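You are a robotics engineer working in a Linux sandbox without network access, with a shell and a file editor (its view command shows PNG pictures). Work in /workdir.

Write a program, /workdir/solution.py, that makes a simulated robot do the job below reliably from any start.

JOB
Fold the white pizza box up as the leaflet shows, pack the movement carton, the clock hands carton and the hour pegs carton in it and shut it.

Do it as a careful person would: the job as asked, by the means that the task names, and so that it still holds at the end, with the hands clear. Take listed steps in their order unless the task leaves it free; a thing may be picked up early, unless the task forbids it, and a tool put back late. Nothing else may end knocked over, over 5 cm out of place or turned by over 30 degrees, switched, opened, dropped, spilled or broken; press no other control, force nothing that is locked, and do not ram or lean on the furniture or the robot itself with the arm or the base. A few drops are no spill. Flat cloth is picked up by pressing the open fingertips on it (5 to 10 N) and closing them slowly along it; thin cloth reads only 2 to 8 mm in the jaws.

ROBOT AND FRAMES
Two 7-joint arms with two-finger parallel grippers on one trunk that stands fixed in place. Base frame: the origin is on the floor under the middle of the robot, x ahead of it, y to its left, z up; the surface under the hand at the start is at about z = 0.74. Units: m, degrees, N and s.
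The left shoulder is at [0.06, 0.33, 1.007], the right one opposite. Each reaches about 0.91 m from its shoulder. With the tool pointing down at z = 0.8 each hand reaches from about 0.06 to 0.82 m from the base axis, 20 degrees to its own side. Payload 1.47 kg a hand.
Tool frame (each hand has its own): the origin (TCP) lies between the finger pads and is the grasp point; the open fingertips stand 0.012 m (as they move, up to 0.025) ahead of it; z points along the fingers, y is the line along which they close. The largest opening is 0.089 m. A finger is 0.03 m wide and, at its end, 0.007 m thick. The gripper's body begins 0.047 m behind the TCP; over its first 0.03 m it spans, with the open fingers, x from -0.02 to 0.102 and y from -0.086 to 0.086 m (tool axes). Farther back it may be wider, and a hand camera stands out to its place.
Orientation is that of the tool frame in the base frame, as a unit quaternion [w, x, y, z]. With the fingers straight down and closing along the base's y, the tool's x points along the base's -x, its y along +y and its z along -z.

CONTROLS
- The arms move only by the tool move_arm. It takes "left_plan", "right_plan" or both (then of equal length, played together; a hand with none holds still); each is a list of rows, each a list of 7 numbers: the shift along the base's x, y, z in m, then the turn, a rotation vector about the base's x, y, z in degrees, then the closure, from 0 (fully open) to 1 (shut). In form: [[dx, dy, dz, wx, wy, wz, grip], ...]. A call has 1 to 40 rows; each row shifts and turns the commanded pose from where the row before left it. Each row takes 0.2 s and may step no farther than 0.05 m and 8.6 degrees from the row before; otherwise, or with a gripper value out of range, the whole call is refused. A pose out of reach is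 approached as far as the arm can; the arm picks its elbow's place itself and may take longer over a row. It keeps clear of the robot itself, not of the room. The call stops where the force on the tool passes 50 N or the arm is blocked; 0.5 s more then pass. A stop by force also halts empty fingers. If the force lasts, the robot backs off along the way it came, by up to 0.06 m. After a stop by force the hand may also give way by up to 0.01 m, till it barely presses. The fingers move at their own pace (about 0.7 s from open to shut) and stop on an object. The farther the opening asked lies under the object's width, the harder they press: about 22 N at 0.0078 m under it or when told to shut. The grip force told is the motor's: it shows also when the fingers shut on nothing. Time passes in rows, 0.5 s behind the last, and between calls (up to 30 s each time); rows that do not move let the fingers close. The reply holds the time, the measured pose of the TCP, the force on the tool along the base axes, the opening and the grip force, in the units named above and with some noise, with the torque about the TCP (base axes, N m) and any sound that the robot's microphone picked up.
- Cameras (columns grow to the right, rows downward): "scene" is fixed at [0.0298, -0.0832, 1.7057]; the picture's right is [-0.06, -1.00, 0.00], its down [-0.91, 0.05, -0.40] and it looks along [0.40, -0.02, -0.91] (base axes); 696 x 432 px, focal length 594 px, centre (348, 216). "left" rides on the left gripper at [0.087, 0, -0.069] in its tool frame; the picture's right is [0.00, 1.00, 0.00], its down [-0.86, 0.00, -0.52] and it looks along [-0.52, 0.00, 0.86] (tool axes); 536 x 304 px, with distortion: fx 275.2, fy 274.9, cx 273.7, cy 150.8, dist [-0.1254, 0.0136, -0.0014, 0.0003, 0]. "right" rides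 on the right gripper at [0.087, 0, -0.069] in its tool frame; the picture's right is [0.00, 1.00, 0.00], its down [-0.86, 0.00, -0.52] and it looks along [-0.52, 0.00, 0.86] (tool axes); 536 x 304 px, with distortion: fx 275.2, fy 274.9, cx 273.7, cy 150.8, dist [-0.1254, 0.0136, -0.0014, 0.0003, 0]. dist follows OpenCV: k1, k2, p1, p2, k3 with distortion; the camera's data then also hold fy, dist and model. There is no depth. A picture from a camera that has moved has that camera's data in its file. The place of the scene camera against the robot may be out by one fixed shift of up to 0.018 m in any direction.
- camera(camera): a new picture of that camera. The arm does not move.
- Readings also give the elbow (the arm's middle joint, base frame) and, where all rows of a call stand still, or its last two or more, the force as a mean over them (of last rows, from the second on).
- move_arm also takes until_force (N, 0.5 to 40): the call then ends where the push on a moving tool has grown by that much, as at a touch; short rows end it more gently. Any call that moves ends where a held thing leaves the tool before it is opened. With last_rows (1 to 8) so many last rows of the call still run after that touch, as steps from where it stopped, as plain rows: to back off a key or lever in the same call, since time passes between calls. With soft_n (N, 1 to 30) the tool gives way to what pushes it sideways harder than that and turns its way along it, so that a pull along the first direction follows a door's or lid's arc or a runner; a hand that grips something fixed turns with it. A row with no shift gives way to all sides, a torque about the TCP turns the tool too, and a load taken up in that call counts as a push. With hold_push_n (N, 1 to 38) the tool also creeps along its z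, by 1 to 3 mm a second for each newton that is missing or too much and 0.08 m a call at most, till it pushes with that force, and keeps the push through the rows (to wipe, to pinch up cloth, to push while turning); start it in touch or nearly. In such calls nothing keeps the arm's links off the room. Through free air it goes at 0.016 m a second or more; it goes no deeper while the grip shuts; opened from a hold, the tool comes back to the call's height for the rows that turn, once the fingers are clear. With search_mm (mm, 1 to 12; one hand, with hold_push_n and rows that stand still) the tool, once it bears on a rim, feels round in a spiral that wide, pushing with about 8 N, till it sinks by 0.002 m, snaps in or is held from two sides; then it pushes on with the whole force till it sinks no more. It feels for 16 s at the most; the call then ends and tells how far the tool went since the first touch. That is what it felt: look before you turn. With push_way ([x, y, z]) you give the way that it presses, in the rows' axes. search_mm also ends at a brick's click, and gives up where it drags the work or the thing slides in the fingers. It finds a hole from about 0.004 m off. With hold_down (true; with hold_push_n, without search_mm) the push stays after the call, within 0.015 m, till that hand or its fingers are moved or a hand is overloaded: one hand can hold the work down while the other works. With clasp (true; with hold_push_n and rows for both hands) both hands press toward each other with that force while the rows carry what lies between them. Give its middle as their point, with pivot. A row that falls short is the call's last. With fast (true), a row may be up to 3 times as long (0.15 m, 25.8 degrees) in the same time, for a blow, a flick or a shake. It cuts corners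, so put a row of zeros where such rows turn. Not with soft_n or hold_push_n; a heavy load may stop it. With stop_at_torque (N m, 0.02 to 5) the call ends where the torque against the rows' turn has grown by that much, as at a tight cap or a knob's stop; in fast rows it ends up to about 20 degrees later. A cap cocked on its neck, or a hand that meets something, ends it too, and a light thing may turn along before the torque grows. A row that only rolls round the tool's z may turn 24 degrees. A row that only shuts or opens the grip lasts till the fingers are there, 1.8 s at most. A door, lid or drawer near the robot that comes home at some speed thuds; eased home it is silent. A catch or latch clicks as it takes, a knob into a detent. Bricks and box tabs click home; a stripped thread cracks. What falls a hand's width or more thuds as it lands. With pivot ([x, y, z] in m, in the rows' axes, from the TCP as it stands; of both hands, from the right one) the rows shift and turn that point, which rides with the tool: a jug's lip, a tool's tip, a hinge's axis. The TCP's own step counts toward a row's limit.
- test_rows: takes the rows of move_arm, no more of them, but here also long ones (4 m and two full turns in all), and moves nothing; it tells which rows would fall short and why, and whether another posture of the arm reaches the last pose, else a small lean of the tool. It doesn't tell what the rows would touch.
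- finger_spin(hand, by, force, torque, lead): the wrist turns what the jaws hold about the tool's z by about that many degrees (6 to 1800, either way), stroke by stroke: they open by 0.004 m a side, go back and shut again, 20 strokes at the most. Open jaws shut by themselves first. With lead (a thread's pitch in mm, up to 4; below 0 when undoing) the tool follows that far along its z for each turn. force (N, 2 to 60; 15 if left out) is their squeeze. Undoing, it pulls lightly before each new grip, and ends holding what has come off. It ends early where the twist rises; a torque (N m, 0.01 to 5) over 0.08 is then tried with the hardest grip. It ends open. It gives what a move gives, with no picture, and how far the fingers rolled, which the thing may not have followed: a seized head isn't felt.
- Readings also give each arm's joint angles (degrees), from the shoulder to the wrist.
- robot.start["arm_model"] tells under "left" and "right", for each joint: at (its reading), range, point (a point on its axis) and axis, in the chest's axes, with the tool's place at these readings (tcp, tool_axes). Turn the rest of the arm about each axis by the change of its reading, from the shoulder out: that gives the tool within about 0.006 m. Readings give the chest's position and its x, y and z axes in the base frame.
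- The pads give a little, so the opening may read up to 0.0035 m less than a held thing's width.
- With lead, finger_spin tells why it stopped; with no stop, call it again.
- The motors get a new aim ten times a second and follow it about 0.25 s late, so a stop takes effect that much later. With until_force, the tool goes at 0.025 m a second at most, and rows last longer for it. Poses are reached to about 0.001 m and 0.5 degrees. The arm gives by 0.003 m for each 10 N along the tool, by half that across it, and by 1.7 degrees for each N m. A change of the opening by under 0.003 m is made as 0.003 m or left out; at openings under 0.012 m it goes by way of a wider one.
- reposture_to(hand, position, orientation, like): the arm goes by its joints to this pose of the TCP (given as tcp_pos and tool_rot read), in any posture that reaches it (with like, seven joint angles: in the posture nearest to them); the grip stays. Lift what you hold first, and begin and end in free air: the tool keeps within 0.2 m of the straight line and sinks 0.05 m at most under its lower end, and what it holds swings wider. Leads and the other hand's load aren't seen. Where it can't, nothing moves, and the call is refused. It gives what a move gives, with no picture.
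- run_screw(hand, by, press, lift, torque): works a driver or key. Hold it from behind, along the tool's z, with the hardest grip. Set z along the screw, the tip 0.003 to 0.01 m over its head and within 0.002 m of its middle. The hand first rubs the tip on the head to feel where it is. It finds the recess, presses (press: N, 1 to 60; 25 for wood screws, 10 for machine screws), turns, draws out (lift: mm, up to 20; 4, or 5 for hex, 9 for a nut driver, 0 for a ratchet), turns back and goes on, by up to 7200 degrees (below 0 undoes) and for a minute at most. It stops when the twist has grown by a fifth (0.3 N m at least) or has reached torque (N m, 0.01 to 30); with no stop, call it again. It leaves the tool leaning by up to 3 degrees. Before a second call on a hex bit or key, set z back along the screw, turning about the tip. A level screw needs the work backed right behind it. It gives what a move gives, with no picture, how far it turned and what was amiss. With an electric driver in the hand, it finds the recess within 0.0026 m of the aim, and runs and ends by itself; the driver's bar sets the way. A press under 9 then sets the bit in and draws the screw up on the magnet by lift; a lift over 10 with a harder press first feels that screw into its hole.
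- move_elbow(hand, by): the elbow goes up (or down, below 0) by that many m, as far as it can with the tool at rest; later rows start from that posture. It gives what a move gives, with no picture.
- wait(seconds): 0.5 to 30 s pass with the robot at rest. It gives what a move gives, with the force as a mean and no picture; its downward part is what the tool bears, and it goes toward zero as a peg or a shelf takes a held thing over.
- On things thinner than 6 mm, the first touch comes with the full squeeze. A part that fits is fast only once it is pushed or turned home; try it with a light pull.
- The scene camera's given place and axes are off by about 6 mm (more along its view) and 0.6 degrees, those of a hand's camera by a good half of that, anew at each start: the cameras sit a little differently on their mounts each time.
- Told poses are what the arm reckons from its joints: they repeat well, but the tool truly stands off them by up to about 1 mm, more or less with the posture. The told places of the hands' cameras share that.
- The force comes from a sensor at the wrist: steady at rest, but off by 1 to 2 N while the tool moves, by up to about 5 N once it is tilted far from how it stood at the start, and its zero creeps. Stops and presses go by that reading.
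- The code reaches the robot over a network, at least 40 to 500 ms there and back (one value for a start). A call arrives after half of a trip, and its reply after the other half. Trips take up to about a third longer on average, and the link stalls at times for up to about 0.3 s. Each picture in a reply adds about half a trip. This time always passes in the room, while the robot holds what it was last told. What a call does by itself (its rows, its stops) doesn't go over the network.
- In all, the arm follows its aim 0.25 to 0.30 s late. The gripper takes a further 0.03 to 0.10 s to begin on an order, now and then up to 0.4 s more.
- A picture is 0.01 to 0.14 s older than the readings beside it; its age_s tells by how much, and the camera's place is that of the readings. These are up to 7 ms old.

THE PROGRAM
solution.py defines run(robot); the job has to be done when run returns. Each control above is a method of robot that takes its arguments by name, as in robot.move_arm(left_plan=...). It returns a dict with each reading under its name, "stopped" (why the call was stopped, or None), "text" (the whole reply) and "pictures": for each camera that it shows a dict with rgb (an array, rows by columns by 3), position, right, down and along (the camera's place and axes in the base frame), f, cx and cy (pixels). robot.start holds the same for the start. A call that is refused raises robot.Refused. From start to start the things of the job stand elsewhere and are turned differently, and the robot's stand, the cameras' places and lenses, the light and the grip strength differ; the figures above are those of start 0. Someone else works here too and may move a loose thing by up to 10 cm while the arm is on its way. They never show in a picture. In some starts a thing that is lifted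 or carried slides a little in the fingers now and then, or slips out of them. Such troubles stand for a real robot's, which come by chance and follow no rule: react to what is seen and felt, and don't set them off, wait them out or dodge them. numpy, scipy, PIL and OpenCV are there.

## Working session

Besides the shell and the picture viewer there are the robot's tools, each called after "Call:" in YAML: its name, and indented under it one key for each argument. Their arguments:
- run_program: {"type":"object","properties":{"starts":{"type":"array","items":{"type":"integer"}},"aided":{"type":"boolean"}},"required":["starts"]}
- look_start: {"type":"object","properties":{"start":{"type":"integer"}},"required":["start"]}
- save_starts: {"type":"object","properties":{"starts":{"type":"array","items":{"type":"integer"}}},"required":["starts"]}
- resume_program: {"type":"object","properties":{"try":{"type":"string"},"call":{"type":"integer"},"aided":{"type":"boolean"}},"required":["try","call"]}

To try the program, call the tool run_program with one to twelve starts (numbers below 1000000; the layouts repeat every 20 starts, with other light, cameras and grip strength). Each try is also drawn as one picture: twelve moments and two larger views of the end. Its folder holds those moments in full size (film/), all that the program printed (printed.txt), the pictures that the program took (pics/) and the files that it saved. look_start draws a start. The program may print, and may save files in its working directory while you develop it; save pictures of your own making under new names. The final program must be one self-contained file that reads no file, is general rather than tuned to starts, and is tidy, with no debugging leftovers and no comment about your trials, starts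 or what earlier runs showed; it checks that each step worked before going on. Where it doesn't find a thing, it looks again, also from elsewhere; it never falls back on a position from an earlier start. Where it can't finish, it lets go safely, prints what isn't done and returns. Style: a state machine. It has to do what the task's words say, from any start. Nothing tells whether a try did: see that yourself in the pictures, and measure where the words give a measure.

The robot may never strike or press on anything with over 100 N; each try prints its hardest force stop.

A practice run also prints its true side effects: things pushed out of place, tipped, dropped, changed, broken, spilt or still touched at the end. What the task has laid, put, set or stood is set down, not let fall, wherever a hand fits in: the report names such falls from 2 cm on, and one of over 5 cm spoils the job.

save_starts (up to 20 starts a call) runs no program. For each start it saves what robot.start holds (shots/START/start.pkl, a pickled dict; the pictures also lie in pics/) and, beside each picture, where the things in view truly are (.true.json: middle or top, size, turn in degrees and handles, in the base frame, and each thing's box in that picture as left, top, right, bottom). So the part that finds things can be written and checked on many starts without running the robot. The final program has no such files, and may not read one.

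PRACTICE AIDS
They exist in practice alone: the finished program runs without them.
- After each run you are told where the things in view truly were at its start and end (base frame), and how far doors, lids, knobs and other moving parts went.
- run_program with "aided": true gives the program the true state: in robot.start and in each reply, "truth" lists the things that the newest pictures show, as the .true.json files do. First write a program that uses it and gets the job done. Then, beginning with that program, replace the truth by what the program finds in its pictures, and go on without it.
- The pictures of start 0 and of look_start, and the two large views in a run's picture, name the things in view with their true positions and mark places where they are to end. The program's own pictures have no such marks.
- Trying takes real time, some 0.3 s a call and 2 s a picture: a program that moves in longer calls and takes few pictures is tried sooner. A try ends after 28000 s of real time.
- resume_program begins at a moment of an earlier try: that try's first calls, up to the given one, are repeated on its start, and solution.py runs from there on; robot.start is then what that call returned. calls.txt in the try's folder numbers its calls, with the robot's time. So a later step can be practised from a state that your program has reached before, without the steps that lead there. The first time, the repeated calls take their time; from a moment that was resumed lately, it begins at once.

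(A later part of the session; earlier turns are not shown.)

View /workdir/v/a.png

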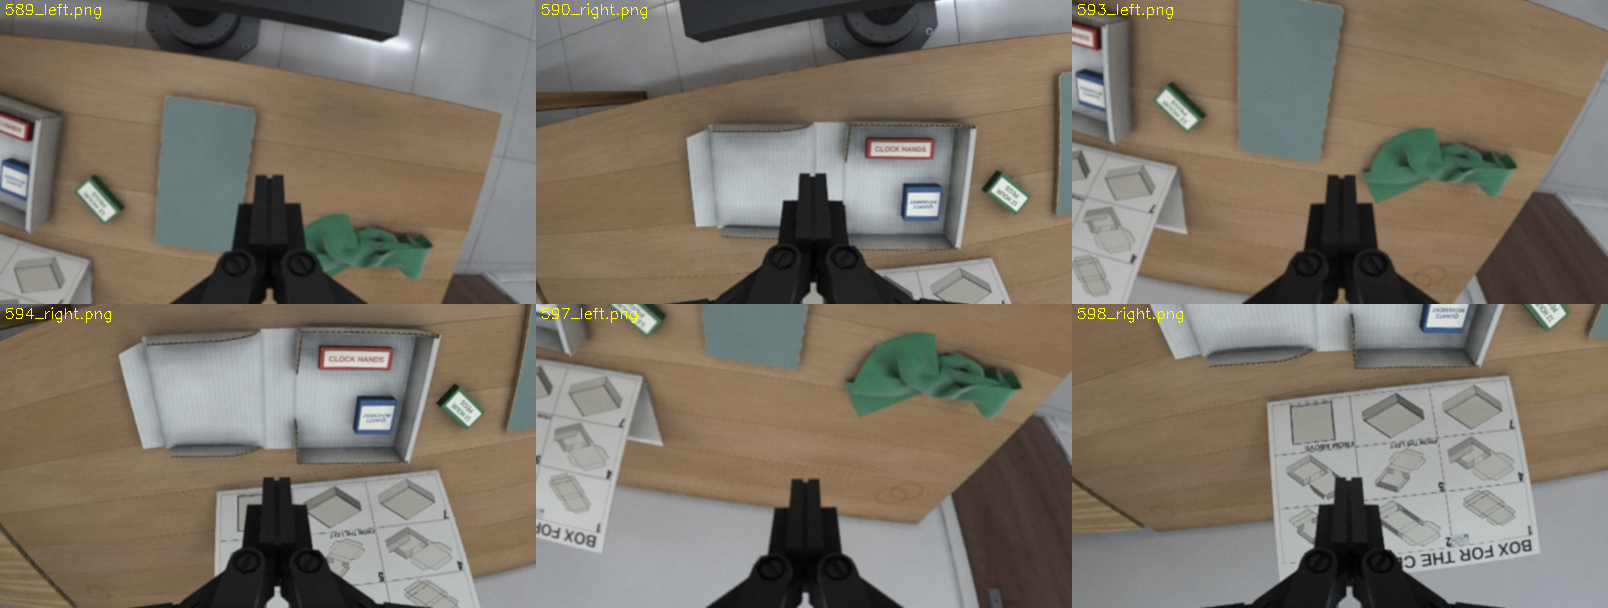

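```bash
cd /workdir; ls; wc -l src/*.py solution.py; cat src/e_scene.py
```

```text
dev
keep
pics
runs
shots
solution.py
src
start0
v
   124 src/a_geometry.py
   127 src/b_box.py
    55 src/c_arm.py
   271 src/d_vision.py
   257 src/e_scene.py
   213 src/f_hand.py
   178 src/g_plan.py
   344 src/h_folds.py
   690 src/i_job.py
  2265 solution.py
  4524 total
# ---------------------------------------------------------------- the table and what is on it

CELL = 4.0
MAP_CORNER = vec(60, -900)
MAP_POINTS = np.dstack([*np.mgrid[60:1000:CELL, -900:700:CELL], np.zeros((235, 400))])
LEAFLET_HALF, LEAFLET_HEIGHT, LEAFLET_DEPTH, LEAFLET_LEAN = 210, 265, 195, 27
CLUTTER_HEIGHT = 36


def cells(points):
    """Map pixels (column, row) of world points."""
    return ((points[..., :2] - MAP_CORNER) / CELL)[..., ::-1]


def table_map(views):
    """Seen from above: 1 where something lies, -1 where any view shows bare wood, else 0."""
    wood, seen = np.zeros((2, *MAP_POINTS.shape[:2]), bool)
    for view in views:
        pixels = view.project(MAP_POINTS)
        clear, rgb = sample(view.clear, pixels) > 0.99, sample(view.rgb, pixels)
        red, green = rgb[..., 0], rgb[..., 1]
        brown = sample(view.pale, pixels) < np.minimum(0.15 * view.wood[0], 0.16 * red)
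        wood |= clear & brown & (green > 0.7 * red) & (red > 25)
        seen |= clear
    return np.where(wood, -1, seen).astype(np.float32)


def near_edge(covered):
    """The x at which the wood begins."""
    wood = (covered[:, abs(MAP_POINTS[0, :, 1]) < 500] < 0).mean(1)
    begins = np.convolve(wood, np.repeat([1, -1], 8), "valid")[:90].argmax() + 7.5
    return MAP_CORNER[0] + CELL * begins


def stencil(outlines, shape, shift=0):
    mask = np.zeros(shape, np.uint8)
    for outline in outlines:
        corners = np.round((cells(outline) + shift) * 16).astype(np.int32)
        cv2.fillConvexPoly(mask, cv2.convexHull(corners), 1, shift=4)
    return mask


def distances_from(mask):
    return CELL * (cv2.distanceTransform(1 - mask, cv2.DIST_L2, 5) - 0.5)


def best_place(covered, outlines, yaws, unknown=(), within=None):
    """Score (up to 2) and place at which outlines fit the map best: covered inside, bare
    around. Nothing counts inside the unknown outlines; within masks the places to try."""
    half = int(max(np.linalg.norm(outline[:, :2], axis=1).max() for outline in outlines) / CELL) + 6
    padded, shape = np.pad(covered, half), (2 * half + 1,) * 2
    shift = half - cells(np.zeros(3))
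    best = (-np.inf, None)
    for yaw in yaws:
        inside, left_out = (stencil([to_world((0, 0, yaw), outline) for outline in group], shape, shift)
                            for group in (outlines, unknown))
        around = cv2.dilate(inside, np.ones((9, 9))) & ~inside & ~left_out
        pattern = (inside / inside.sum() - around / around.sum()).astype(np.float32)
        _, score, _, (column, row) = cv2.minMaxLoc(cv2.matchTemplate(padded, pattern, cv2.TM_CCORR), within)
        if score > best[0]:
            best = (score, vec(*MAP_POINTS[row, column, :2], wrap(yaw)))
    return best


def rectangle(x0, x1, half):
    return np.array([(x0, -half, 0), (x1, -half, 0), (x1, half, 0), (x0, half, 0)], float)


def find_box(views, last=None):
    """The flat blank anywhere, or the box as it was last seen within 150 mm of that place; None
    if it is not in the views. A raised lid hides some of the table behind the box."""
    covered, box = table_map(views), last or Box((0, 0, 0))
    covered[MAP_POINTS[..., 0] < near_edge(covered)] = 0
    within = np.uint8(np.linalg.norm(MAP_POINTS[..., :2] - box.place[:2], axis=-1) < 150) if last else None
    outlines = box.but(place=(0, 0, 0)).outlines()
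    low = [outline for outline in outlines if outline[:, 2].max() < 60]
    behind = [rectangle(-160, 160, 140) - 230 * Y] * (len(low) < len(outlines))
    yaws = box.place[2] + (np.arange(-45, 46, 3) if last else np.arange(0, 360, 3))
    score, place = best_place(covered, low, yaws, behind, within)
    return box.but(place=place) if score > 1.1 else None


class Surroundings:
    """What hands and box have to keep clear of: table edge, leaflet and low things."""

    def __init__(self, views, box):
        covered = table_map(views)
        self.edge = near_edge(covered)
        own = cv2.dilate(stencil(box.outlines(), covered.shape), np.ones((5, 5))) > 0
        covered[own | (MAP_POINTS[..., 0] < self.edge + 8)] = -1
        score, self.leaflet = best_place(covered, [rectangle(0, 40, LEAFLET_HALF)], np.arange(-30, 31, 1.5),
                                         unknown=[rectangle(20, 80, LEAFLET_HALF + 40)])
        if score < 1.3:
            raise Trouble("the leaflet is not in view")
        clutter = cv2.morphologyEx((covered > 0).astype(np.uint8), cv2.MORPH_OPEN, np.ones((3, 3)))
        self.free = distances_from(cv2.morphologyEx(clutter, cv2.MORPH_CLOSE, np.ones((13, 13))))

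    def add(self, outlines):
        self.free = np.minimum(self.free, distances_from(stencil(outlines, self.free.shape)))

    def leaflet_hit(self, eye, rays):
        start, ways = to_local(self.leaflet, eye), rays @ turn(Z, self.leaflet[2])
        face = vec(-cos(LEAFLET_LEAN), 0, sin(LEAFLET_LEAN))
        far = -(start @ face) / (ways @ face - 1e-9)
        _, aside, height = (start + far[:, None] * ways).T
        return (far > 0) & (abs(aside) < LEAFLET_HALF) & (height > 0) & (height < LEAFLET_HEIGHT)

    def room(self, points):
        """How far points are from the leaflet and from the low things."""
        depth, aside, height = np.moveaxis(to_local(self.leaflet, points), -1, 0)
        face = height * sin(LEAFLET_LEAN) - depth * cos(LEAFLET_LEAN)
        beyond = np.stack([face, abs(aside) - LEAFLET_HALF, height - LEAFLET_HEIGHT, depth - LEAFLET_DEPTH])
        leaflet = np.linalg.norm(beyond.clip(0), axis=0) + np.minimum(beyond.max(0), 0)
        column, row = np.moveaxis(np.round(cells(points)).astype(int), -1, 0)
        free = self.free[row.clip(0, self.free.shape[0] - 1), column.clip(0, self.free.shape[1] - 1)]
        return leaflet, np.hypot(free.clip(0), (height - CLUTTER_HEIGHT).clip(0))


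# ---------------------------------------------------------------- the cartons

Carton = namedtuple("Carton", "name size channel spot")
CARTONS = [Carton("movement carton", vec(58, 58, 22), 2, vec(30, 33, 90)),
           Carton("clock hands carton", vec(105, 32, 16), 0, vec(-57, -4, 90)),
           Carton("hour pegs carton", vec(75, 42, 18), 1, vec(30, -40, 0))]
WAYS_ROUND = np.array([heading(angle)[:2] for angle in range(0, 360, 10)])
BLOCK_CORNERS = np.array(list(itertools.product((-0.5, 0.5), repeat=3)))


def block_corners(size, middle, axes):
    return middle + (BLOCK_CORNERS * size) @ axes.T


def ways_up(size):
    """Orders of a carton's edges, height last, in which it fits under the lid."""
    return [order for order in ([0, 1, 2], [0, 2, 1]) if size[order[2]] < 45]


class Sighting(namedtuple("Sighting", "place floor size misfit tilt", defaults=[np.inf, np.zeros(3)])):
    """A carton as if it lay flat on a floor, and the rotation vector that tips it about its middle."""

    @classmethod
    def of_block(cls, size, middle, axes, misfit):
        order = max(ways_up(size), key=lambda order: abs(axes[2, order[2]]))
        up = axes[:, order[2]] * math.copysign(1, axes[2, order[2]])
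        tilt = unit(np.cross(Z, up)) * math.degrees(math.acos(min(up[2], 1)))
        place = vec(*middle[:2], heading_of(axes[:, 0] @ turn_by(tilt)))
        return cls(place, middle[2] - size[order[2]] / 2, size[order], misfit, tilt)

    @property
    def askew(self):
        return np.linalg.norm(self.tilt) > 12 or self.tilt.any() and self.floor > 18

    @property
    def middle(self):
        return vec(*self.place[:2], self.floor + self.size[2] / 2)

    @property
    def axes(self):
        return turn_by(self.tilt) @ turn(Z, self.place[2])

    @property
    def corners(self):
        return block_corners(self.size, self.middle, self.axes)


def carton_outlines(view, carton):
    """Outlines (pixels) of the patches of the carton's colour, and whether they carry a pale label."""
    rgb = cv2.GaussianBlur(view.rgb, (0, 0), 0.7) + 3
    red, green, blue = np.moveaxis(rgb, -1, 0)
    mask = [(red > 1.5 * green) & (red > 1.5 * blue),
            (green > 1.18 * red) & (green > 1.11 * blue),
            (blue > 1.3 * red) & (blue > 1.13 * green)][carton.channel] & (rgb.max(-1) > 22)
    mask = cv2.morphologyEx(mask.astype(np.uint8), cv2.MORPH_CLOSE, np.ones((3, 3)))
    for contour in cv2.findContours(mask, cv2.RETR_EXTERNAL, cv2.CHAIN_APPROX_SIMPLE)[0]:
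        hull = cv2.convexHull(contour)
        if cv2.contourArea(hull) > 300:
            inside = cv2.fillConvexPoly(np.zeros_like(mask), hull, 1) > 0
            label = inside & (mask == 0) & (rgb.min(-1) > 0.6 * rgb.max(-1))
            yield hull[:, 0].astype(float), label.sum() > 0.12 * inside.sum()


class Patch:
    """An outline in a view: where it would lie at a height, how far it reaches in each way round,
    and whether it is whole there or may be cut short."""

    def __init__(self, view, box, outline, height):
        spans, rays = outline @ WAYS_ROUND.T, view.rays(outline)
        self.points = view.eye + rays * ((height - view.eye[2]) / np.minimum(rays[:, 2:], -0.1))
        whole = (sample(view.clear, outline[None])[0] > 0.99) & (box.hits(view.eye, self.points, grow=4).min(1) > 0)
        self.whole = (whole & np.roll(whole, 1) & np.roll(whole, -1))[spans.argmax(0)]
        self.view, self.reaches, self.scale = view, spans.max(0) + 0.5, max(np.ptp(spans, axis=0).mean() / 90, 1)

    def misses(self, corners, blur=0.7):
        miss = (self.view.project(corners) @ WAYS_ROUND.T).max(0) - self.reaches - blur
        return np.where(self.whole | (miss < 0), miss, 0.1 * miss)


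def fit_flat(patch, size, floor, doubt):
    """Where a block of that size lies if the patch is its own; doubt is how unsure the height of
    its floor is."""
    (x, y), (length, width), yaw = cv2.minAreaRect(patch.points[:, :2].astype(np.float32))
    if patch.whole.sum() < 8 or not 0.6 < max(length, width) / size[0] < 1.7:
        return Sighting(None, floor, size)

    def misses(values):
        return np.append(patch.misses(Sighting(values[:3], values[3], size).corners, values[4]),
                         [(values[3] - floor) / doubt, 5 * (values[4] - 0.7)])

    fit = least_squares(misses, [x, y, yaw + 90 * (width > length), floor, 0.7], loss="soft_l1", max_nfev=30)
    misfit = np.sqrt(np.mean(fit.fun ** 2)) / patch.scale + 1 - patch.whole.mean() + abs(fit.x[3] - floor) / 40
    return Sighting(fit.x[:3], fit.x[3], size, misfit)


def find_carton(views, box, carton, floor=8, doubt=5):
    """The best sighting of a carton that lies flat or on its side, or None."""
    sightings = []
    for view in views:
        for outline, labelled in carton_outlines(view, carton):
            for size in carton.size[ways_up(carton.size)[:2 - labelled]]:
                sighting = fit_flat(Patch(view, box, outline, floor + 0.6 * size[2]), size, floor, doubt)
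                sightings.append(sighting._replace(misfit=sighting.misfit + 1.2 * (not labelled)))
    return min((s for s in sightings if s.misfit < 3 and s.floor > -10), key=lambda s: s.misfit, default=None)


def fit_block(patches, size, middle, turns):
    """The pose of a block that fits the patches best, from the likeliest of some first guesses. Its
    lowest corner is likely to be down on something."""
    def misses(values, axes):
        corners = block_corners(size, values[:3], turn_by(values[3:]) @ axes)
        return np.hstack([(corners[:, 2].min() - 6) / 6, *(patch.misses(corners) / patch.scale for patch in patches)])

    start = vec(*middle, 0, 0, 0)
    fit, axes = min(((least_squares(misses, start, args=[axes], loss="soft_l1", max_nfev=25), axes)
                     for axes in sorted(turns, key=lambda axes: abs(misses(start, axes)).sum())[:10]),
                    key=lambda entry: entry[0].cost)
    return Sighting.of_block(size, fit.x[:3], turn_by(fit.x[3:]) @ axes, np.sqrt(2 * fit.cost / len(fit.fun)))


def find_askew(views, box, carton, last=None):
    """A carton in any pose, where two or more views show it or about as it was last seen; else None."""
    patches = [Patch(view, box, outline, 12) for view in views for outline, _ in carton_outlines(view, carton)]
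    patches = sorted((patch for patch in patches if patch.whole.any()), key=lambda patch: -patch.whole.sum())
    turns = [turn(Z, yaw) @ turn(axis, tilt) for yaw in range(0, 180, 30)
             for axis, tilts in ((X, (-45, 45, 90)), (Y, range(-60, 91, 30))) for tilt in tilts]
    sightings = []
    while patches:
        group = [p for p in patches if np.linalg.norm(p.points.mean(0) - patches[0].points.mean(0)) < 90]
        patches = [patch for patch in patches if patch not in group]
        group = list({patch.view: patch for patch in sorted(group, key=lambda patch: patch.reaches.sum())}.values())
        if last:
            sightings.append(fit_block(group, last.size, last.middle, [last.axes]))
        elif len(group) > 1 and sum(patch.whole.sum() for patch in group) > 24:
            sights = unit(np.array([patch.points.mean(0) - patch.view.eye for patch in group]))
            across = np.eye(3) - sights[:, :, None] * sights[:, None]
            middle = np.linalg.solve(across.sum(0), sum(a @ patch.view.eye for a, patch in zip(across, group)))
            sightings.append(fit_block(group, carton.size, middle, turns))
    return min((s for s in sightings if s.misfit < 1.6 and -10 < s.floor < 70), key=lambda s: s.misfit, default=None)
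```

```bash
cd /workdir; cat src/i_job.py
```

```text
# ---------------------------------------------------------------- both hands at the box

class Job:
    """The robot, and all that is believed about the things on the table."""

    def __init__(self, robot):
        self.robot, self.reply = robot, robot.start
        self.box = self.around = None
        self.guesses = self.possible = []
        self.cartons, self.packed, self.failed_grips = {}, [], []
        self.lost = False
        self.tries, self.false_alarms = 1, 0
        self.clicks = 0
        self.hands = [Hand(self, "left"), Hand(self, "right")]
        self.planner = Planner(self)

    def call(self, method, **arguments):
        self.reply = getattr(self.robot, method)(**arguments)
        self.clicks += str(self.reply.get("heard")).count("click")
        return self.reply

    def rest_pose(self, hand):
        return Pose.of_tip((330, 500 * hand.side, 220), tool_axes(heading(32 * hand.side)), 0)

    def fly(self, goals):
        goals = {hand: goal for hand, goal in goals.items() if not hand.is_near(goal)}
        for hand in goals:
            hand.unflip(self.rest_pose(hand))
        for hand, poses in self.planner.routes(goals):
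            hand.play(poses, step=48, swing=8.4)
            hand.raise_elbow()

    def park(self, *hands):
        self.fly({hand: self.rest_pose(hand) for hand in hands})

    def high_views(self):
        views, y = [], (160, 210, 270)[self.tries % 3]
        for x, lean in ((340, 20), (380, 0), (430, -20)):
            self.fly({hand: Pose.of_tip((x, y * hand.side, 310), tool_axes(heading(190 * hand.side), X, lean), 0)
                      for hand in self.hands})
            views += [hand.view() for hand in self.hands]
        return views

    def view_pose(self, hand, spot, camera):
        """A pose over a spot in the world, or as near as the arm gets; camera counts from the
        arm's own direction."""
        bearing, far = hand.bearing(spot), np.clip(np.linalg.norm((spot - hand.shoulder)[:2]), 300, 640)
        tip = (*(hand.shoulder + far * heading(bearing))[:2], spot[2])
        return Pose.of_tip(tip, tool_axes(heading(bearing + camera)), 0)

    def expect(self, guesses):
        """Name the ways in which creases may stand after the work that now begins."""
        self.guesses = self.possible = guesses

    def read(self, views):
        """Bring the belief about the box up to date. Guesses are kept till views decide them. Views
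        that miss the box are passed over once it has been found again and again where it was."""
        box, lead = read_box(views, self.box, self.guesses)
        self.lost = box is None and self.false_alarms < 2
        if self.lost:
            raise Trouble("the box is not where it was")
        self.box, self.guesses = box or self.box, self.guesses if lead < 4 else []
        return views

    def look(self, *hands):
        return self.read([hand.view() for hand in hands])

    def inspect(self, hand):
        """Look at the box; while creases stay in doubt, look at them from other sides too."""
        views, start = self.look(hand), hand.now
        for swing in (80, -80, 40, -40, 130, -130):
            if self.guesses and len(views) < 3:
                spot = self.box.outlines()[NAMES.index(next(iter(self.guesses[0])))].mean(0)
                camera = heading_of(start.axes[:, 0]) + swing
                pose = Pose.of_tip((*spot[:2], max(spot[2] + 90, 140)), tool_axes(heading(camera)), hand.opening)
                if self.planner.clearance(hand, pose) > 5:
                    self.fly({hand: pose})
                    views = self.read(views + [hand.view()])
        self.guesses = []

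    @property
    def unpacked(self):
        return [carton for carton in CARTONS if carton.name not in self.packed]

    def note_cartons(self, views):
        for carton in self.unpacked:
            sighting = find_carton(views, self.box, carton)
            if sighting:
                self.cartons[carton.name] = sighting

    def find_again(self):
        views, last, lost = self.high_views(), self.box, self.lost
        if read_box(views, last, self.guesses)[0] is None:
            self.box = find_box(views, last) or last
        self.read(views)
        self.false_alarms += lost and np.linalg.norm(self.box.place - last.place) < 5

    def slide_box(self, place):
        """Take the box by a side that stands, or press on it while none does, and slide it to a place."""
        sides = [(99 * out[0], y, 30) for side, out in SIDES for y in (-45, 0, 45)
                 if self.box.angles[f"{side} side"] > 70]
        choices = []
        for hand, camera, lean in itertools.product(self.hands, (Y, -Y), (0, 20, -20)):
            for spot in sides or [(0, y, 3 + FINGER_HALF * abs(sin(lean))) for y in (0, -60, -120)]:
                pose = Pose.of_tip(spot, tool_axes(camera, Y, lean), 36 if sides else 80)
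                choices.append(Choice(hand, [pose], abs(lean) / 4, None))
        margins = self.planner.margins_of(choices, np.array([self.box.place, place])).min(0)
        hand, (pose,), *_ = choices[np.argmax(margins.clip(max=AMPLE) - [c.cost for c in choices])]
        self.park(hand.other)
        self.fly({hand: withdrawn(pose).in_world(self.box.place)})
        self.look(hand)
        if sides:
            hand.move([withdrawn(pose, 65)])
            hand.lower_to(pose)
            hand.move([pose.opened(0)] * 4)
        else:
            hand.come_down_on(pose)
            hand.press(18, 2)
        start, change = hand.aim, place - self.box.place
        change[2] = wrap(change[2])
        path = [start.in_world(self.box.place + share * change) for share in np.linspace(0, 1, 6)[1:]]
        hand.play(path, step=10, swing=3)
        self.box = self.box.but(place=place)
        if sides:
            hand.move([hand.aim.opened(pose.opening)] * 3)
        hand.lift_off()
        self.look(hand)

    def is_free(self, pose, passing):
        """Whether a hand at a pose in box axes keeps off all that stands up, also while creases
        pass these angles."""
        balls = arm_balls(*pose, pose.tcp, pose.tcp)[:HAND]
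        boxes = [self.box.but(angles, (0, 0, 0)) for angles in [{}, *passing]]
        return all((box.distance(balls) - RADII[:HAND]).min() > 8 for box in boxes)

    def works(self, ways, poses_of):
        """Each hand with each way to do a piece of work."""
        return [Choice(hand, [raised(poses[0]), *poses], 0, way)
                for way in ways for poses in [poses_of(way)] for hand in self.hands]

    def holds(self, spots, passing):
        """Each way to hold the box down at one of the spots while creases pass these angles."""
        choices = []
        stances = list(itertools.product(range(0, 360, 30), (12, 24, 35), (1, -1)))
        for (rank, spot), (way, lean, side) in itertools.product(enumerate(spots), stances):
            pose = press_at((*spot, 3), tool_axes(heading(way + 90 * side), heading(way), lean))
            if self.is_free(pose, passing):
                choices += [Choice(hand, [withdrawn(pose), pose], lean / 8 + rank / 2, None) for hand in self.hands]
        return choices

    def arrange(self, works, holds):
        """Plan a piece of work, and slide the box to where it can be done."""
        for _ in range(4):
            plan = self.planner.best(works, holds)
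            if plan.margin < -15:
                break
            if plan.place is self.box.place:
                return plan
            self.slide_box(plan.place)
        raise Trouble("there is no room to work")

    def prepare(self, works, holds, force):
        """Hold the box down with one hand and bring the other over its work."""
        if not holds:
            raise Trouble("there is no spot to hold the box by")
        plan = self.arrange(works, holds)
        self.fly({choice.hand: choice.poses[0].in_world(self.box.place) for choice in (plan.hold, plan.work)})
        self.look(*self.hands)
        if np.linalg.norm((self.box.place - plan.place)[:2]) > 25:
            raise Trouble("the box has moved")
        plan.hold.hand.hold(plan.hold.poses[1], force)
        self.inspect(plan.work.hand)
        self.fly({plan.work.hand: plan.work.poses[0].in_world(self.box.place)})
        return plan.work.hand, plan.work.detail

    def let_go(self):
        for hand in self.hands:
            if hand.holding:
                hand.lift_off()

    def back_off(self):
        """Take both hands off the work, the holding one last. One that is hemmed in goes again."""
        for hand in 2 * sorted(self.hands, key=lambda hand: hand.holding):
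            try:
                hand.retreat()
            except (Trouble, self.robot.Refused) as trouble:
                print(f"backing off: {trouble}")


# ---------------------------------------------------------------- the steps
#
# Each step does its work, looks at the result and says whether it is good. It may be entered
# again at any time, and then goes on from what it sees.

def spread(name, low, high):
    return [{name: angle} for angle in range(low, high + 1, 4)]


def pull_free(job, hidden):
    """Slide the blank out from under whatever hides its outline. False if nothing lies on it."""
    hidden = hidden[job.around.room(hidden)[1] < 16]
    if len(hidden) < 6:
        return False
    job.around.add([hidden[np.linalg.norm(hidden - point, axis=1) < 150] for point in hidden])
    places = job.planner.free_places()
    if len(places):
        job.slide_box(places[np.linalg.norm((places - job.box.place) * (1, 1, 4), axis=1).argmin()])
    return len(places) > 0


def survey(job):
    """Find the blank and all around it, and calibrate the hand cameras on the blank's outline."""
    job.box = job.around = None
    for hand in job.hands:
        hand.mount[:] = 0
    high = job.high_views()
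    job.box = find_box(high)
    if job.box is None:
        return False
    job.around, low = Surroundings(high, job.box), []
    for camera in (100, 0, -100):
        job.fly({hand: job.view_pose(hand, to_world(job.box.place, vec(0, y, 150)), camera * hand.side)
                 for hand, y in zip(job.hands, (120, -240))})
        low += [hand.view() for hand in job.hands]
    views = high + low
    job.box = fit_box(views, job.box, {}, (14, 10, 7, 4, 2.5, 2.5), mounts=[hand.mount for hand in job.hands])
    job.around = Surroundings(high, job.box)
    job.note_cartons(views)
    if any(share_seen(group, job.box) < 0.55 for group in (high, low[0::2], low[1::2])):
        return False
    return job.tries > 4 or not pull_free(job, hidden_outline(views, job.box))


def raise_flap(job, name, hinge, out, length, spots, goal, most):
    """Crease a side, a wing or the lid's flap till it rests at about the goal angle."""
    def poses(flap):
        return [flap.ready_pose(FLAP_SCOOP), flap.arc_pose(50), flap.arc_pose(100), flap.press_pose(15),
                flap.press_pose(150 if most else 80)]

    def check():
        hand.move([raised(flap.press_pose(15))])
        job.inspect(hand)
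        job.fly({hand: raised(flap.press_pose(15)).in_world(job.box.place)})

    ears = EARS.get(name, ())
    guesses = [guess | dict.fromkeys(ears, bend)
               for guess in spread(name, 0, 120) for bend in ((0, -18, -35) if ears else (0,))]
    hand, flap = job.prepare(job.works([Flap(hinge, out, length, side) for side in (1, -1)], poses),
                             job.holds(spots, [{name: angle} for angle in (60, 100, 125, 155)]), 30)
    bent = min(100, 50 + goal)
    if job.box.angles[name] < 25:
        job.expect(guesses)
        lift_flap(hand, flap, FLAP_SCOOP._replace(force=7 + 1.5 * min(job.tries, 4)), bent)
        check()
    bent = np.clip(bent, *(job.box.angles[name] / SET_SHARE + vec(6, 34)))
    for _ in range(3):
        if not 25 < job.box.angles[name] < goal - 4:
            break
        job.expect(guesses)
        bent = overbend(hand, flap, min(bent + (goal - job.box.angles[name]) / SET_SHARE, 168), most)
        check()
    return job.box.angles[name] > goal - 7


def raise_side(job, side, out):
    spots = [(x * out[0], y) for y in (0, 35, -35) for x in (0, -20, -40)]
    return raise_flap(job, f"{side} side", 96.5 * out, out, 49.1, spots, 86, 30)


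def raise_wing(job, side, out):
    spots = [(x * out[0], y) for y in (-215, -180) for x in (-35, 0)]
    return raise_flap(job, f"{side} wing", 92 * out - 247 * Y, out, 39.4, spots, 95, 15)


def raise_lid_flap(job):
    return raise_flap(job, "flap", -314 * Y, -Y, 40, [(0, -200), (0, -175), (0, -155)], 45, 15)


def fold_ear(job, name, across, end):
    side = PANELS[name].parent
    spots = [(x * across[0], y * end[1]) for x, y in ((0, -20), (0, -50), (-40, -50))]
    hand, ear = job.prepare(
        job.works([Ear(across, end, camera) for camera in (X, Y, -X, -Y)],
                  lambda ear: [ear.pose(angle) for angle in (-55, 20, 90, 155)]),
        job.holds(spots, [{name: angle} for angle in (90, 125, 155)]), 18)
    if job.box.angles[name] < 78:
        job.expect([guess | {side: job.box.angles[side] - sag} for guess in spread(name, -38, 120) for sag in (0, 6)])
        turn_ear_in(hand, ear, job.box.angles[name] - 28, min(150 + 5 * job.tries, 165))
        hand.move([raised(ear.pose(45))])
        job.inspect(hand)
    return job.box.angles[name] > 74


def strip_guesses():
    """How the strip may lie: flat, creased, curled, caught on the floor or locked."""
    def strip(wall, top, inner):
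        return {"front wall": wall, "wall top": top, "inner wall": inner}

    return ([strip(0, 0, 0), strip(90, 90, 90) | SQUARED, strip(90, 76, 103) | SQUARED]
            + [strip(wall, top, 2) for wall in range(10, 51, 5) for top in (12, 21, 30, 39)]
            + [strip(wall, *knee) for wall in (44, 50, 56) for knee in ((54, 28), (54, 42), (50, 60), (35, 65))])


def fold_front_wall(job):
    """Raise the front wall, roll the inner wall over the ears and lock its two tabs in the floor."""
    def poses(strip):
        return [strip.ready_pose(STRIP_SCOOP), strip.knee_pose(88, 48, 0, 12),
                strip.curl_pose(89, 174).shifted(-15 * Y), strip.wall_pose(46, 67),
                strip.jaw_pose(90, 15), strip.jaw_pose(180, -12, 72)]

    def wall():
        return job.box.angles["front wall"]

    def check():
        over = Pose.of_tip((0, 130, 150), strip.axes(0), hand.opening)
        hand.move([over])
        job.inspect(hand)
        job.fly({hand: over.in_world(job.box.place)})

    hand, strip = job.prepare(job.works([Strip(91.5 * Y, Y, 101.1, side) for side in (-1, 1)], poses),
                              job.holds([(0, -55), (35, -50), (-35, -50)], []), 30)
    if wall() < 25:
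        job.expect(strip_guesses())
        crease_strip(hand, strip, STRIP_SCOOP._replace(force=5 + 2 * min(job.tries, 4)))
        check()
    if 25 <= wall() < 75:
        job.expect(strip_guesses())
        curl_strip(hand, strip)
        roll_strip(hand, strip)
        check()
    if wall() < 75:
        return False
< truncated lines 333-369 >
...).min() - HALF_CARD], points[:-8]
    for other in CARTONS:
        if other is not carton and other.name in job.cartons:
            place, _, size, *_ = job.cartons[other.name]
            packed = other.name in job.packed
            local = to_local(other.spot, to_local(job.box.place, low)) if packed else to_local(place, low)
            gaps.append((abs(local) - size / 2)[:, :2].max(1).min())
    return min(gaps)


def symmetry(carton):
    return 90 if carton.size[0] == carton.size[1] else 180


def packings(job):
    """Ways to pack the first carton in the list that the fingers can get down beside."""
    judged = []
    for carton, quarter, spare, hand in itertools.product(job.unpacked, range(4), (16, 7), job.hands):
        seen, rank = job.cartons[carton.name], job.unpacked.index(carton)
        place, width = seen.place + 90 * quarter * Z, seen.size[1 - quarter % 2]
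        failures = sum(np.linalg.norm(wrap(place - failed, 180)) < 8 for failed in job.failed_grips)
        for pose, cost in grips(seen, quarter, spare) if width < FULL_OPENING - 10 else []:
            cost += 12 * max(3 - finger_room(job, carton, pose), 0) + 10 * width / seen.size[1] - spare
            cost += 60 * rank + 25 * failures - min(job.planner.reach(hand, [withdrawn(pose), pose]), AMPLE)
            judged.append((cost, 90 * quarter, Pick(carton, hand, place, width, spare, pose)))
    judged.sort(key=lambda entry: entry[0])
    least, _, first = judged[0]
    carton, choices = first.carton, {}
    for cost, turned, pick in judged:
        for angle in range(turned % symmetry(carton), 360, symmetry(carton)):
            if pick.carton is carton and cost < least + 30:
                poses = [grip_pose(carton.spot + angle * Z, height, pick.width - 3) for height in (HOVER, 5.5)]
                choices.setdefault((pick.hand, angle), Choice(pick.hand, poses, cost - least, pick))
    return list(choices.values())


def sight(job, carton, views, *floor):
    """Where the views show a carton. If they do not, it has to be searched for."""
    job.cartons[carton.name] = find_carton(views, job.box, carton, *floor)
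    if job.cartons[carton.name] is None:
        del job.cartons[carton.name]
        raise Trouble(f"the {carton.name} is not in view")
    return job.cartons[carton.name]


def search_cartons(job):
    """Look for the cartons from high up, and from nearer by at one that seems to lie askew."""
    views = job.read(job.high_views())
    job.note_cartons(views)
    for carton in job.unpacked:
        seen = find_askew(views, job.box, carton)
        if seen and (seen.askew or carton.name not in job.cartons):
            hand = min(job.hands, key=lambda hand: np.linalg.norm(seen.middle - hand.shoulder))
            for camera in (100, 0, -100):
                job.fly({hand: job.view_pose(hand, vec(*seen.place[:2], 170), camera)})
                views.append(hand.view())
            seen = find_askew(views, job.box, carton) or seen
            job.cartons[carton.name] = seen if seen.askew else seen._replace(tilt=np.zeros(3))
        if carton.name not in job.cartons:
            raise Trouble(f"the {carton.name} is not in view")


def take_askew_carton(job, pick):
    """Grip a carton that lies askew. Gives the pose of that grip, and by how much (tool axes) the
    carton's lowest edge hangs off where a flat one's would be."""
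    carton, hand, place, width, _, grip = pick
    last = job.cartons.pop(carton.name)
    job.fly({hand: withdrawn(grip, HOVER + 20)})
    seen = find_askew([hand.view()], job.box, carton, last)
    if seen is None or np.linalg.norm(seen.middle - last.middle) > 12:
        raise Trouble(f"the {carton.name} has moved")
    hand.play([withdrawn(grip, last.corners[:, 2].max() + 15)])
    hand.play([grip], step=4, until_force=3)
    if np.linalg.norm(hand.now.tcp - grip.tcp) > 7:
        job.failed_grips.append(place)
        hand.play([withdrawn(grip)])
        raise Trouble(f"the fingers did not get down beside the {carton.name}")
    grip = Pose.of_tip(hand.now.tip() + Z, grip.axes, width - 3)
    hand.play([grip.opened(hand.opening)] + [grip] * 4)
    if not hand.grips(width):
        raise Trouble(f"the fingers missed the {carton.name}")
    corners = (last.corners - grip.tip()) @ grip.axes
    along, _, down = corners[corners[:, 2].argmax()]
    to_end = math.copysign(last.size[:2].sum() - width, along - corners[:, 0].mean()) / 2
    return grip, vec(along - to_end, 0, max(down - 2.5, 1))


def take_carton(job, pick):
    """Look at the carton, feel for what it lies on, look once more and grip it. Gives the pose of that grip."""
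    def follow(views, *floor):
        change = sight(job, carton, views, *floor).place - place
        change[2] = wrap(change[2], 90)
        if np.linalg.norm(change) > 18:
            raise Trouble(f"the {carton.name} has moved")
        return place + change

    carton, hand, place, width, spare, _ = pick
    job.fly({hand: grip_pose(place, HOVER, width + spare)})
    views = [hand.view()]
    job.note_cartons(views)
    place = follow(views)
    _, floor, size, *_ = job.cartons[carton.name]
    hand.play([grip_pose(place, height, width + spare) for height in (HOVER, max(floor + size[2] + 25, 60))])
    hand.play([grip_pose(place, floor - 14, width + spare)], step=4, until_force=3)
    if hand.now.tip()[2] > floor + 7:
        job.failed_grips.append(place)
        hand.retreat()
        sight(job, carton, [hand.view()])
        raise Trouble(f"the fingers did not get down beside the {carton.name}")
    floor = hand.now.tip()[2]
    grip = grip_pose(follow([hand.view()], floor, 1.5), floor + 2.5, width - 3)
    hand.play([grip.opened(hand.opening)] + [grip] * 4)
    del job.cartons[carton.name]
    if not hand.grips(width):
        raise Trouble(f"the fingers missed the {carton.name}")
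    return grip


def carry(job, pick, goal, hang=0):
    """Take the held carton just over the box's walls to a pose in world axes, allow for how it
    lies in the fingers, and lower it till it rests on something. True if that is about the goal."""
    hand, height = pick.hand, 68 + 1.5 * hang
    _, route = job.planner.route(hand, hand.world_aim(), hand.roll(), raised(goal, height), hand.other.balls(), height)
    hand.play(route, carrying=True)
    held = not hang and find_carton([hand.view()], job.box, pick.carton, 65, 4)
    if held and held.floor > 45:
        along = goal.axes[:, 0]
        goal = goal.shifted(along * np.clip((hand.now.tip() - held.place * (1, 1, 0)) @ along, -25, 25))
        hand.play([raised(goal, height)], carrying=True)
    if not hand.play([goal.shifted(15 * Z)], step=8, until_force=3, carrying=True) or hand.reading("force")[2] < 1:
        hand.play([goal.shifted(-7 * Z)], step=3, until_force=2, carrying=True)
    return hand.now.tip()[2] < goal.tip()[2] + 13


def note_packed(job, carton):
    """Count a carton as packed if it was seen lying flat at its spot in the box."""
    seen = job.cartons[carton.name]
    along, across, _ = to_local(carton.spot, to_local(job.box.place, seen.middle))
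    turned = wrap(seen.place[2] - job.box.place[2] - carton.spot[2], symmetry(carton))
    there = abs(along) < 9 and abs(across) < 6 and abs(turned) < 8 and not seen.askew
    if there:
        job.packed.append(carton.name)
    return there


def pack(job):
    """Take the next carton from where it lies and set it down at its spot in the box."""
    if job.tries > 2 or any(carton.name not in job.cartons for carton in job.unpacked):
        search_cartons(job)
        if any(note_packed(job, carton) for carton in job.unpacked):
            return True
    plan = job.arrange(packings(job), [])
    pick = carton, hand, _, width, *_ = plan.work.detail
    job.park(hand.other)
    job.fly({hand: plan.work.poses[0].opened(0).in_world(job.box.place)})
    job.look(hand)
    if job.cartons[carton.name].askew:
        grip, droop = take_askew_carton(job, pick)
    else:
        grip, droop = take_carton(job, pick), np.zeros(3)
    goal = plan.work.poses[1].in_world(job.box.place)
    try:
        placed = carry(job, pick, goal.shifted(-goal.axes @ droop), droop[2])
    except Trouble:
        if not hand.grips(width):
            raise
        placed = False
    if not placed:
        carry(job, pick, grip, droop[2])
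    hand.move([hand.aim.opened(width + 12)] * 3)
    hand.move([raised(hand.aim)])
    sight(job, carton, job.look(hand) if placed else [hand.view()], 3)
    return note_packed(job, carton)


def floor_holds(job, lift):
    """Ways for the left hand to hold the packed box down by its floor, between the cartons, while the lid rises."""
    poses = [press_at((-20, y, 3), tool_axes(heading(camera), Y, lean))
             for y in (0, 15, 30) for lean in (12, 18, 24, 30) for camera in range(30, 151, 15)]
    return [Choice(job.hands[0], [withdrawn(pose), pose], 0, None) for pose in poses
            if job.is_free(pose, [dict(zip(("back wall", "lid"), back_and_lid(lift)))])]


def lid_guesses(job):
    """How the lid may stand: sprung back, held over the box, or with its flap tucked in."""
    flap = min(job.box.angles["flap"], 66)
    return [{"lid": lid, "back wall": back, "flap": bent} for back, lid, bent in (
        [(back, lid, flap) for back in range(0, 61, 2) for lid in range(0, back + 1, 12)]
        + [(90, lid, flap) for lid in range(24, 77, 4)] + [(87, lid, 89) for lid in (78, 83, 88, 93)])]


def lid_lift(job):
    return job.box.angles["back wall"] + job.box.angles["lid"]


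def crease_back_wall(job):
    """Raise the lid once by its flap, which must not stand so steep that it slides off the finger."""
    works = job.works((X, -X), lambda camera: [hook_pose(camera, lift, job.box.angles["flap"])
                                               for lift in (0, 35, 70, 100)])
    hand, camera = job.prepare(works, floor_holds(job, 100), 18)
    if lid_lift(job) < 15 and job.box.angles["flap"] > 65 - 2 * job.tries:
        job.expect(spread("flap", 20, 100))
        ease_flap(hand, camera, 23)
        job.inspect(hand)
    if lid_lift(job) < 15:
        job.expect(lid_guesses(job))
        hook_lid(hand, camera, job.box.angles["flap"])
        job.inspect(hand)
    return lid_lift(job) > 15


def tuck_lid_in(job):
    """One hand pushes the lid over and then backs the box; the other tucks the flap in."""
    def check(angles):
        job.box = job.box.but(angles)
        job.guesses = [guess for guess in job.possible if "flap" in angles or guess["lid"] < 77]
        job.look(front)
        if abs(lid_lift(job) - angles["back wall"] - angles["lid"]) > 12:
            raise Trouble("the lid did not follow the hand")

    front, back = job.hands
    behind = Pose.of_tip((0, -340, 220), tool_axes(-Y), 0)
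    ready = Pose.of_tip((0, -380, 170), tool_axes(-Y, -Y, 42), 0)
    job.prepare([Choice(back, [behind, ready, raise_pose(24), raise_pose(127), stop_pose(-94, 7)], 0, None)],
                floor_holds(job, 127), 18)
    job.expect(lid_guesses(job))
    lift = lid_lift(job) - ramp(lid_lift(job), (30, 90), (8, 16))
    back.move([ready, shove_pose(*back_and_lid(lift), ramp(lift, (40, 90), (42, 30)), -25)])
    back.move([raise_pose(lift)], step=20)
    back.move([raise_pose(angle) for angle in np.linspace(lift, 127, 22)[1:]])
    front.move([withdrawn(front.aim, 75)], step=20)
    front.move(sweep(front.aim, FRONT_VIEW, 0))
    back.move([lower_pose(lid) for lid in np.linspace(37, 66, 12)[1:]], step=10)
    flap = job.box.angles["flap"]
    job.box = job.box.but(place=job.box.place + 4 * heading(job.box.place[2] + 90))
    check({"back wall": 90, "lid": 66})
    back.move([lower_pose(66)], step=5)
    front.move([catch_pose(X, flap).shifted(25 * Z)])
    front.move([catch_pose(X, flap + 5)], step=6)
    back.shift(vec(0, -20, 20), step=10)
    back.move([stop_pose(-135, 80), stop_pose(-118, 8)])
    back.move([stop_pose(-94, 7)], step=5)
    stations = np.array([(68, flap + 3), (70.5, 78), (73, 100), (75, 120), (80, 118)])
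    front.move([tuck_pose(X, *between) for a, b in zip(stations, stations[1:]) for between in np.linspace(a, b, 5)[1:]])
    front.shift(vec(0, 16, 3), step=4)
    front.shift(60 * Z, step=10)
    front.move([FRONT_VIEW])
    check({"back wall": 87, "lid": 84, "flap": 89})
    back.shift(vec(0, -30, 20), step=10)
    back.move([raised(back.aim)])


def shut_lid(job):
    """Tuck the lid's flap in, press the lid home and see that it stays."""
    front = job.hands[0]
    if job.guesses:
        job.find_again()
    if lid_lift(job) < 165:
        tuck_lid_in(job)
    job.expect(lid_guesses(job))
    job.fly({front: Pose.of_tip((0, 58, 150), tool_axes(X), 0).in_world(job.box.place)})
    front.move([Pose.of_tip((0, 58, 90), tool_axes(X), 0)])
    front.move([Pose.of_tip((0, 60, 51.5), tool_axes(X), 0)], step=4, until_force=12)
    job.call("wait", seconds=3)
    front.shift(100 * Z, step=20)
    views = [front.view()]
    front.move([FRONT_VIEW])
    job.read(views + [front.view()])
    return lid_lift(job) > 176


def rest(job):
    job.park(*job.hands)
    return True


# ---------------------------------------------------------------- the state machine

State = namedtuple("State", "name step arguments")
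SIDES, ENDS = (("near", -X), ("far", X)), (("front", Y), ("back", -Y))
STATES = [
    State("find the things", survey, ()),
    *(State(f"raise the {side} side", raise_side, (side, out)) for side, out in SIDES),
    *(State(f"turn in the {side} {end} ear", fold_ear, (f"{side} {end} ear", across, way))
      for end, way in ENDS for side, across in SIDES),
    State("fold and lock the front wall", fold_front_wall, ()),
    *(State(f"raise the {side} wing", raise_wing, (side, out)) for side, out in SIDES),
    State("raise the lid's flap", raise_lid_flap, ()),
    *(State(f"pack the {nth} carton", pack, ()) for nth in ("first", "second", "third")),
    State("crease the back wall", crease_back_wall, ()),
    State("shut the lid", shut_lid, ()),
    State("take the hands away", rest, ()),
]
MOST_TRIES = 8


def attempt(job, state):
    """Run a state once. True if it reached its goal; either way the hands end off the box."""
    try:
        if job.lost:
            job.find_again()
        done = state.step(job, *state.arguments)
        job.let_go()
        return done
    except (Trouble, job.robot.Refused, np.linalg.LinAlgError) as trouble:
        print(f"{state.name}: {trouble}")
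        job.back_off()
        return False


def run(robot):
    job, index = Job(robot), 0
    while index < len(STATES) and job.tries <= MOST_TRIES:
        if attempt(job, STATES[index]):
            index, job.tries, job.false_alarms, job.planner = index + 1, 1, 0, Planner(job)
            job.expect([])
        else:
            job.tries, job.guesses = job.tries + 1, job.possible
    if index < len(STATES):
        print("Not done:", ", ".join(state.name for state in STATES[index:]))
    else:
        print("The box is folded, packed and shut.")
```

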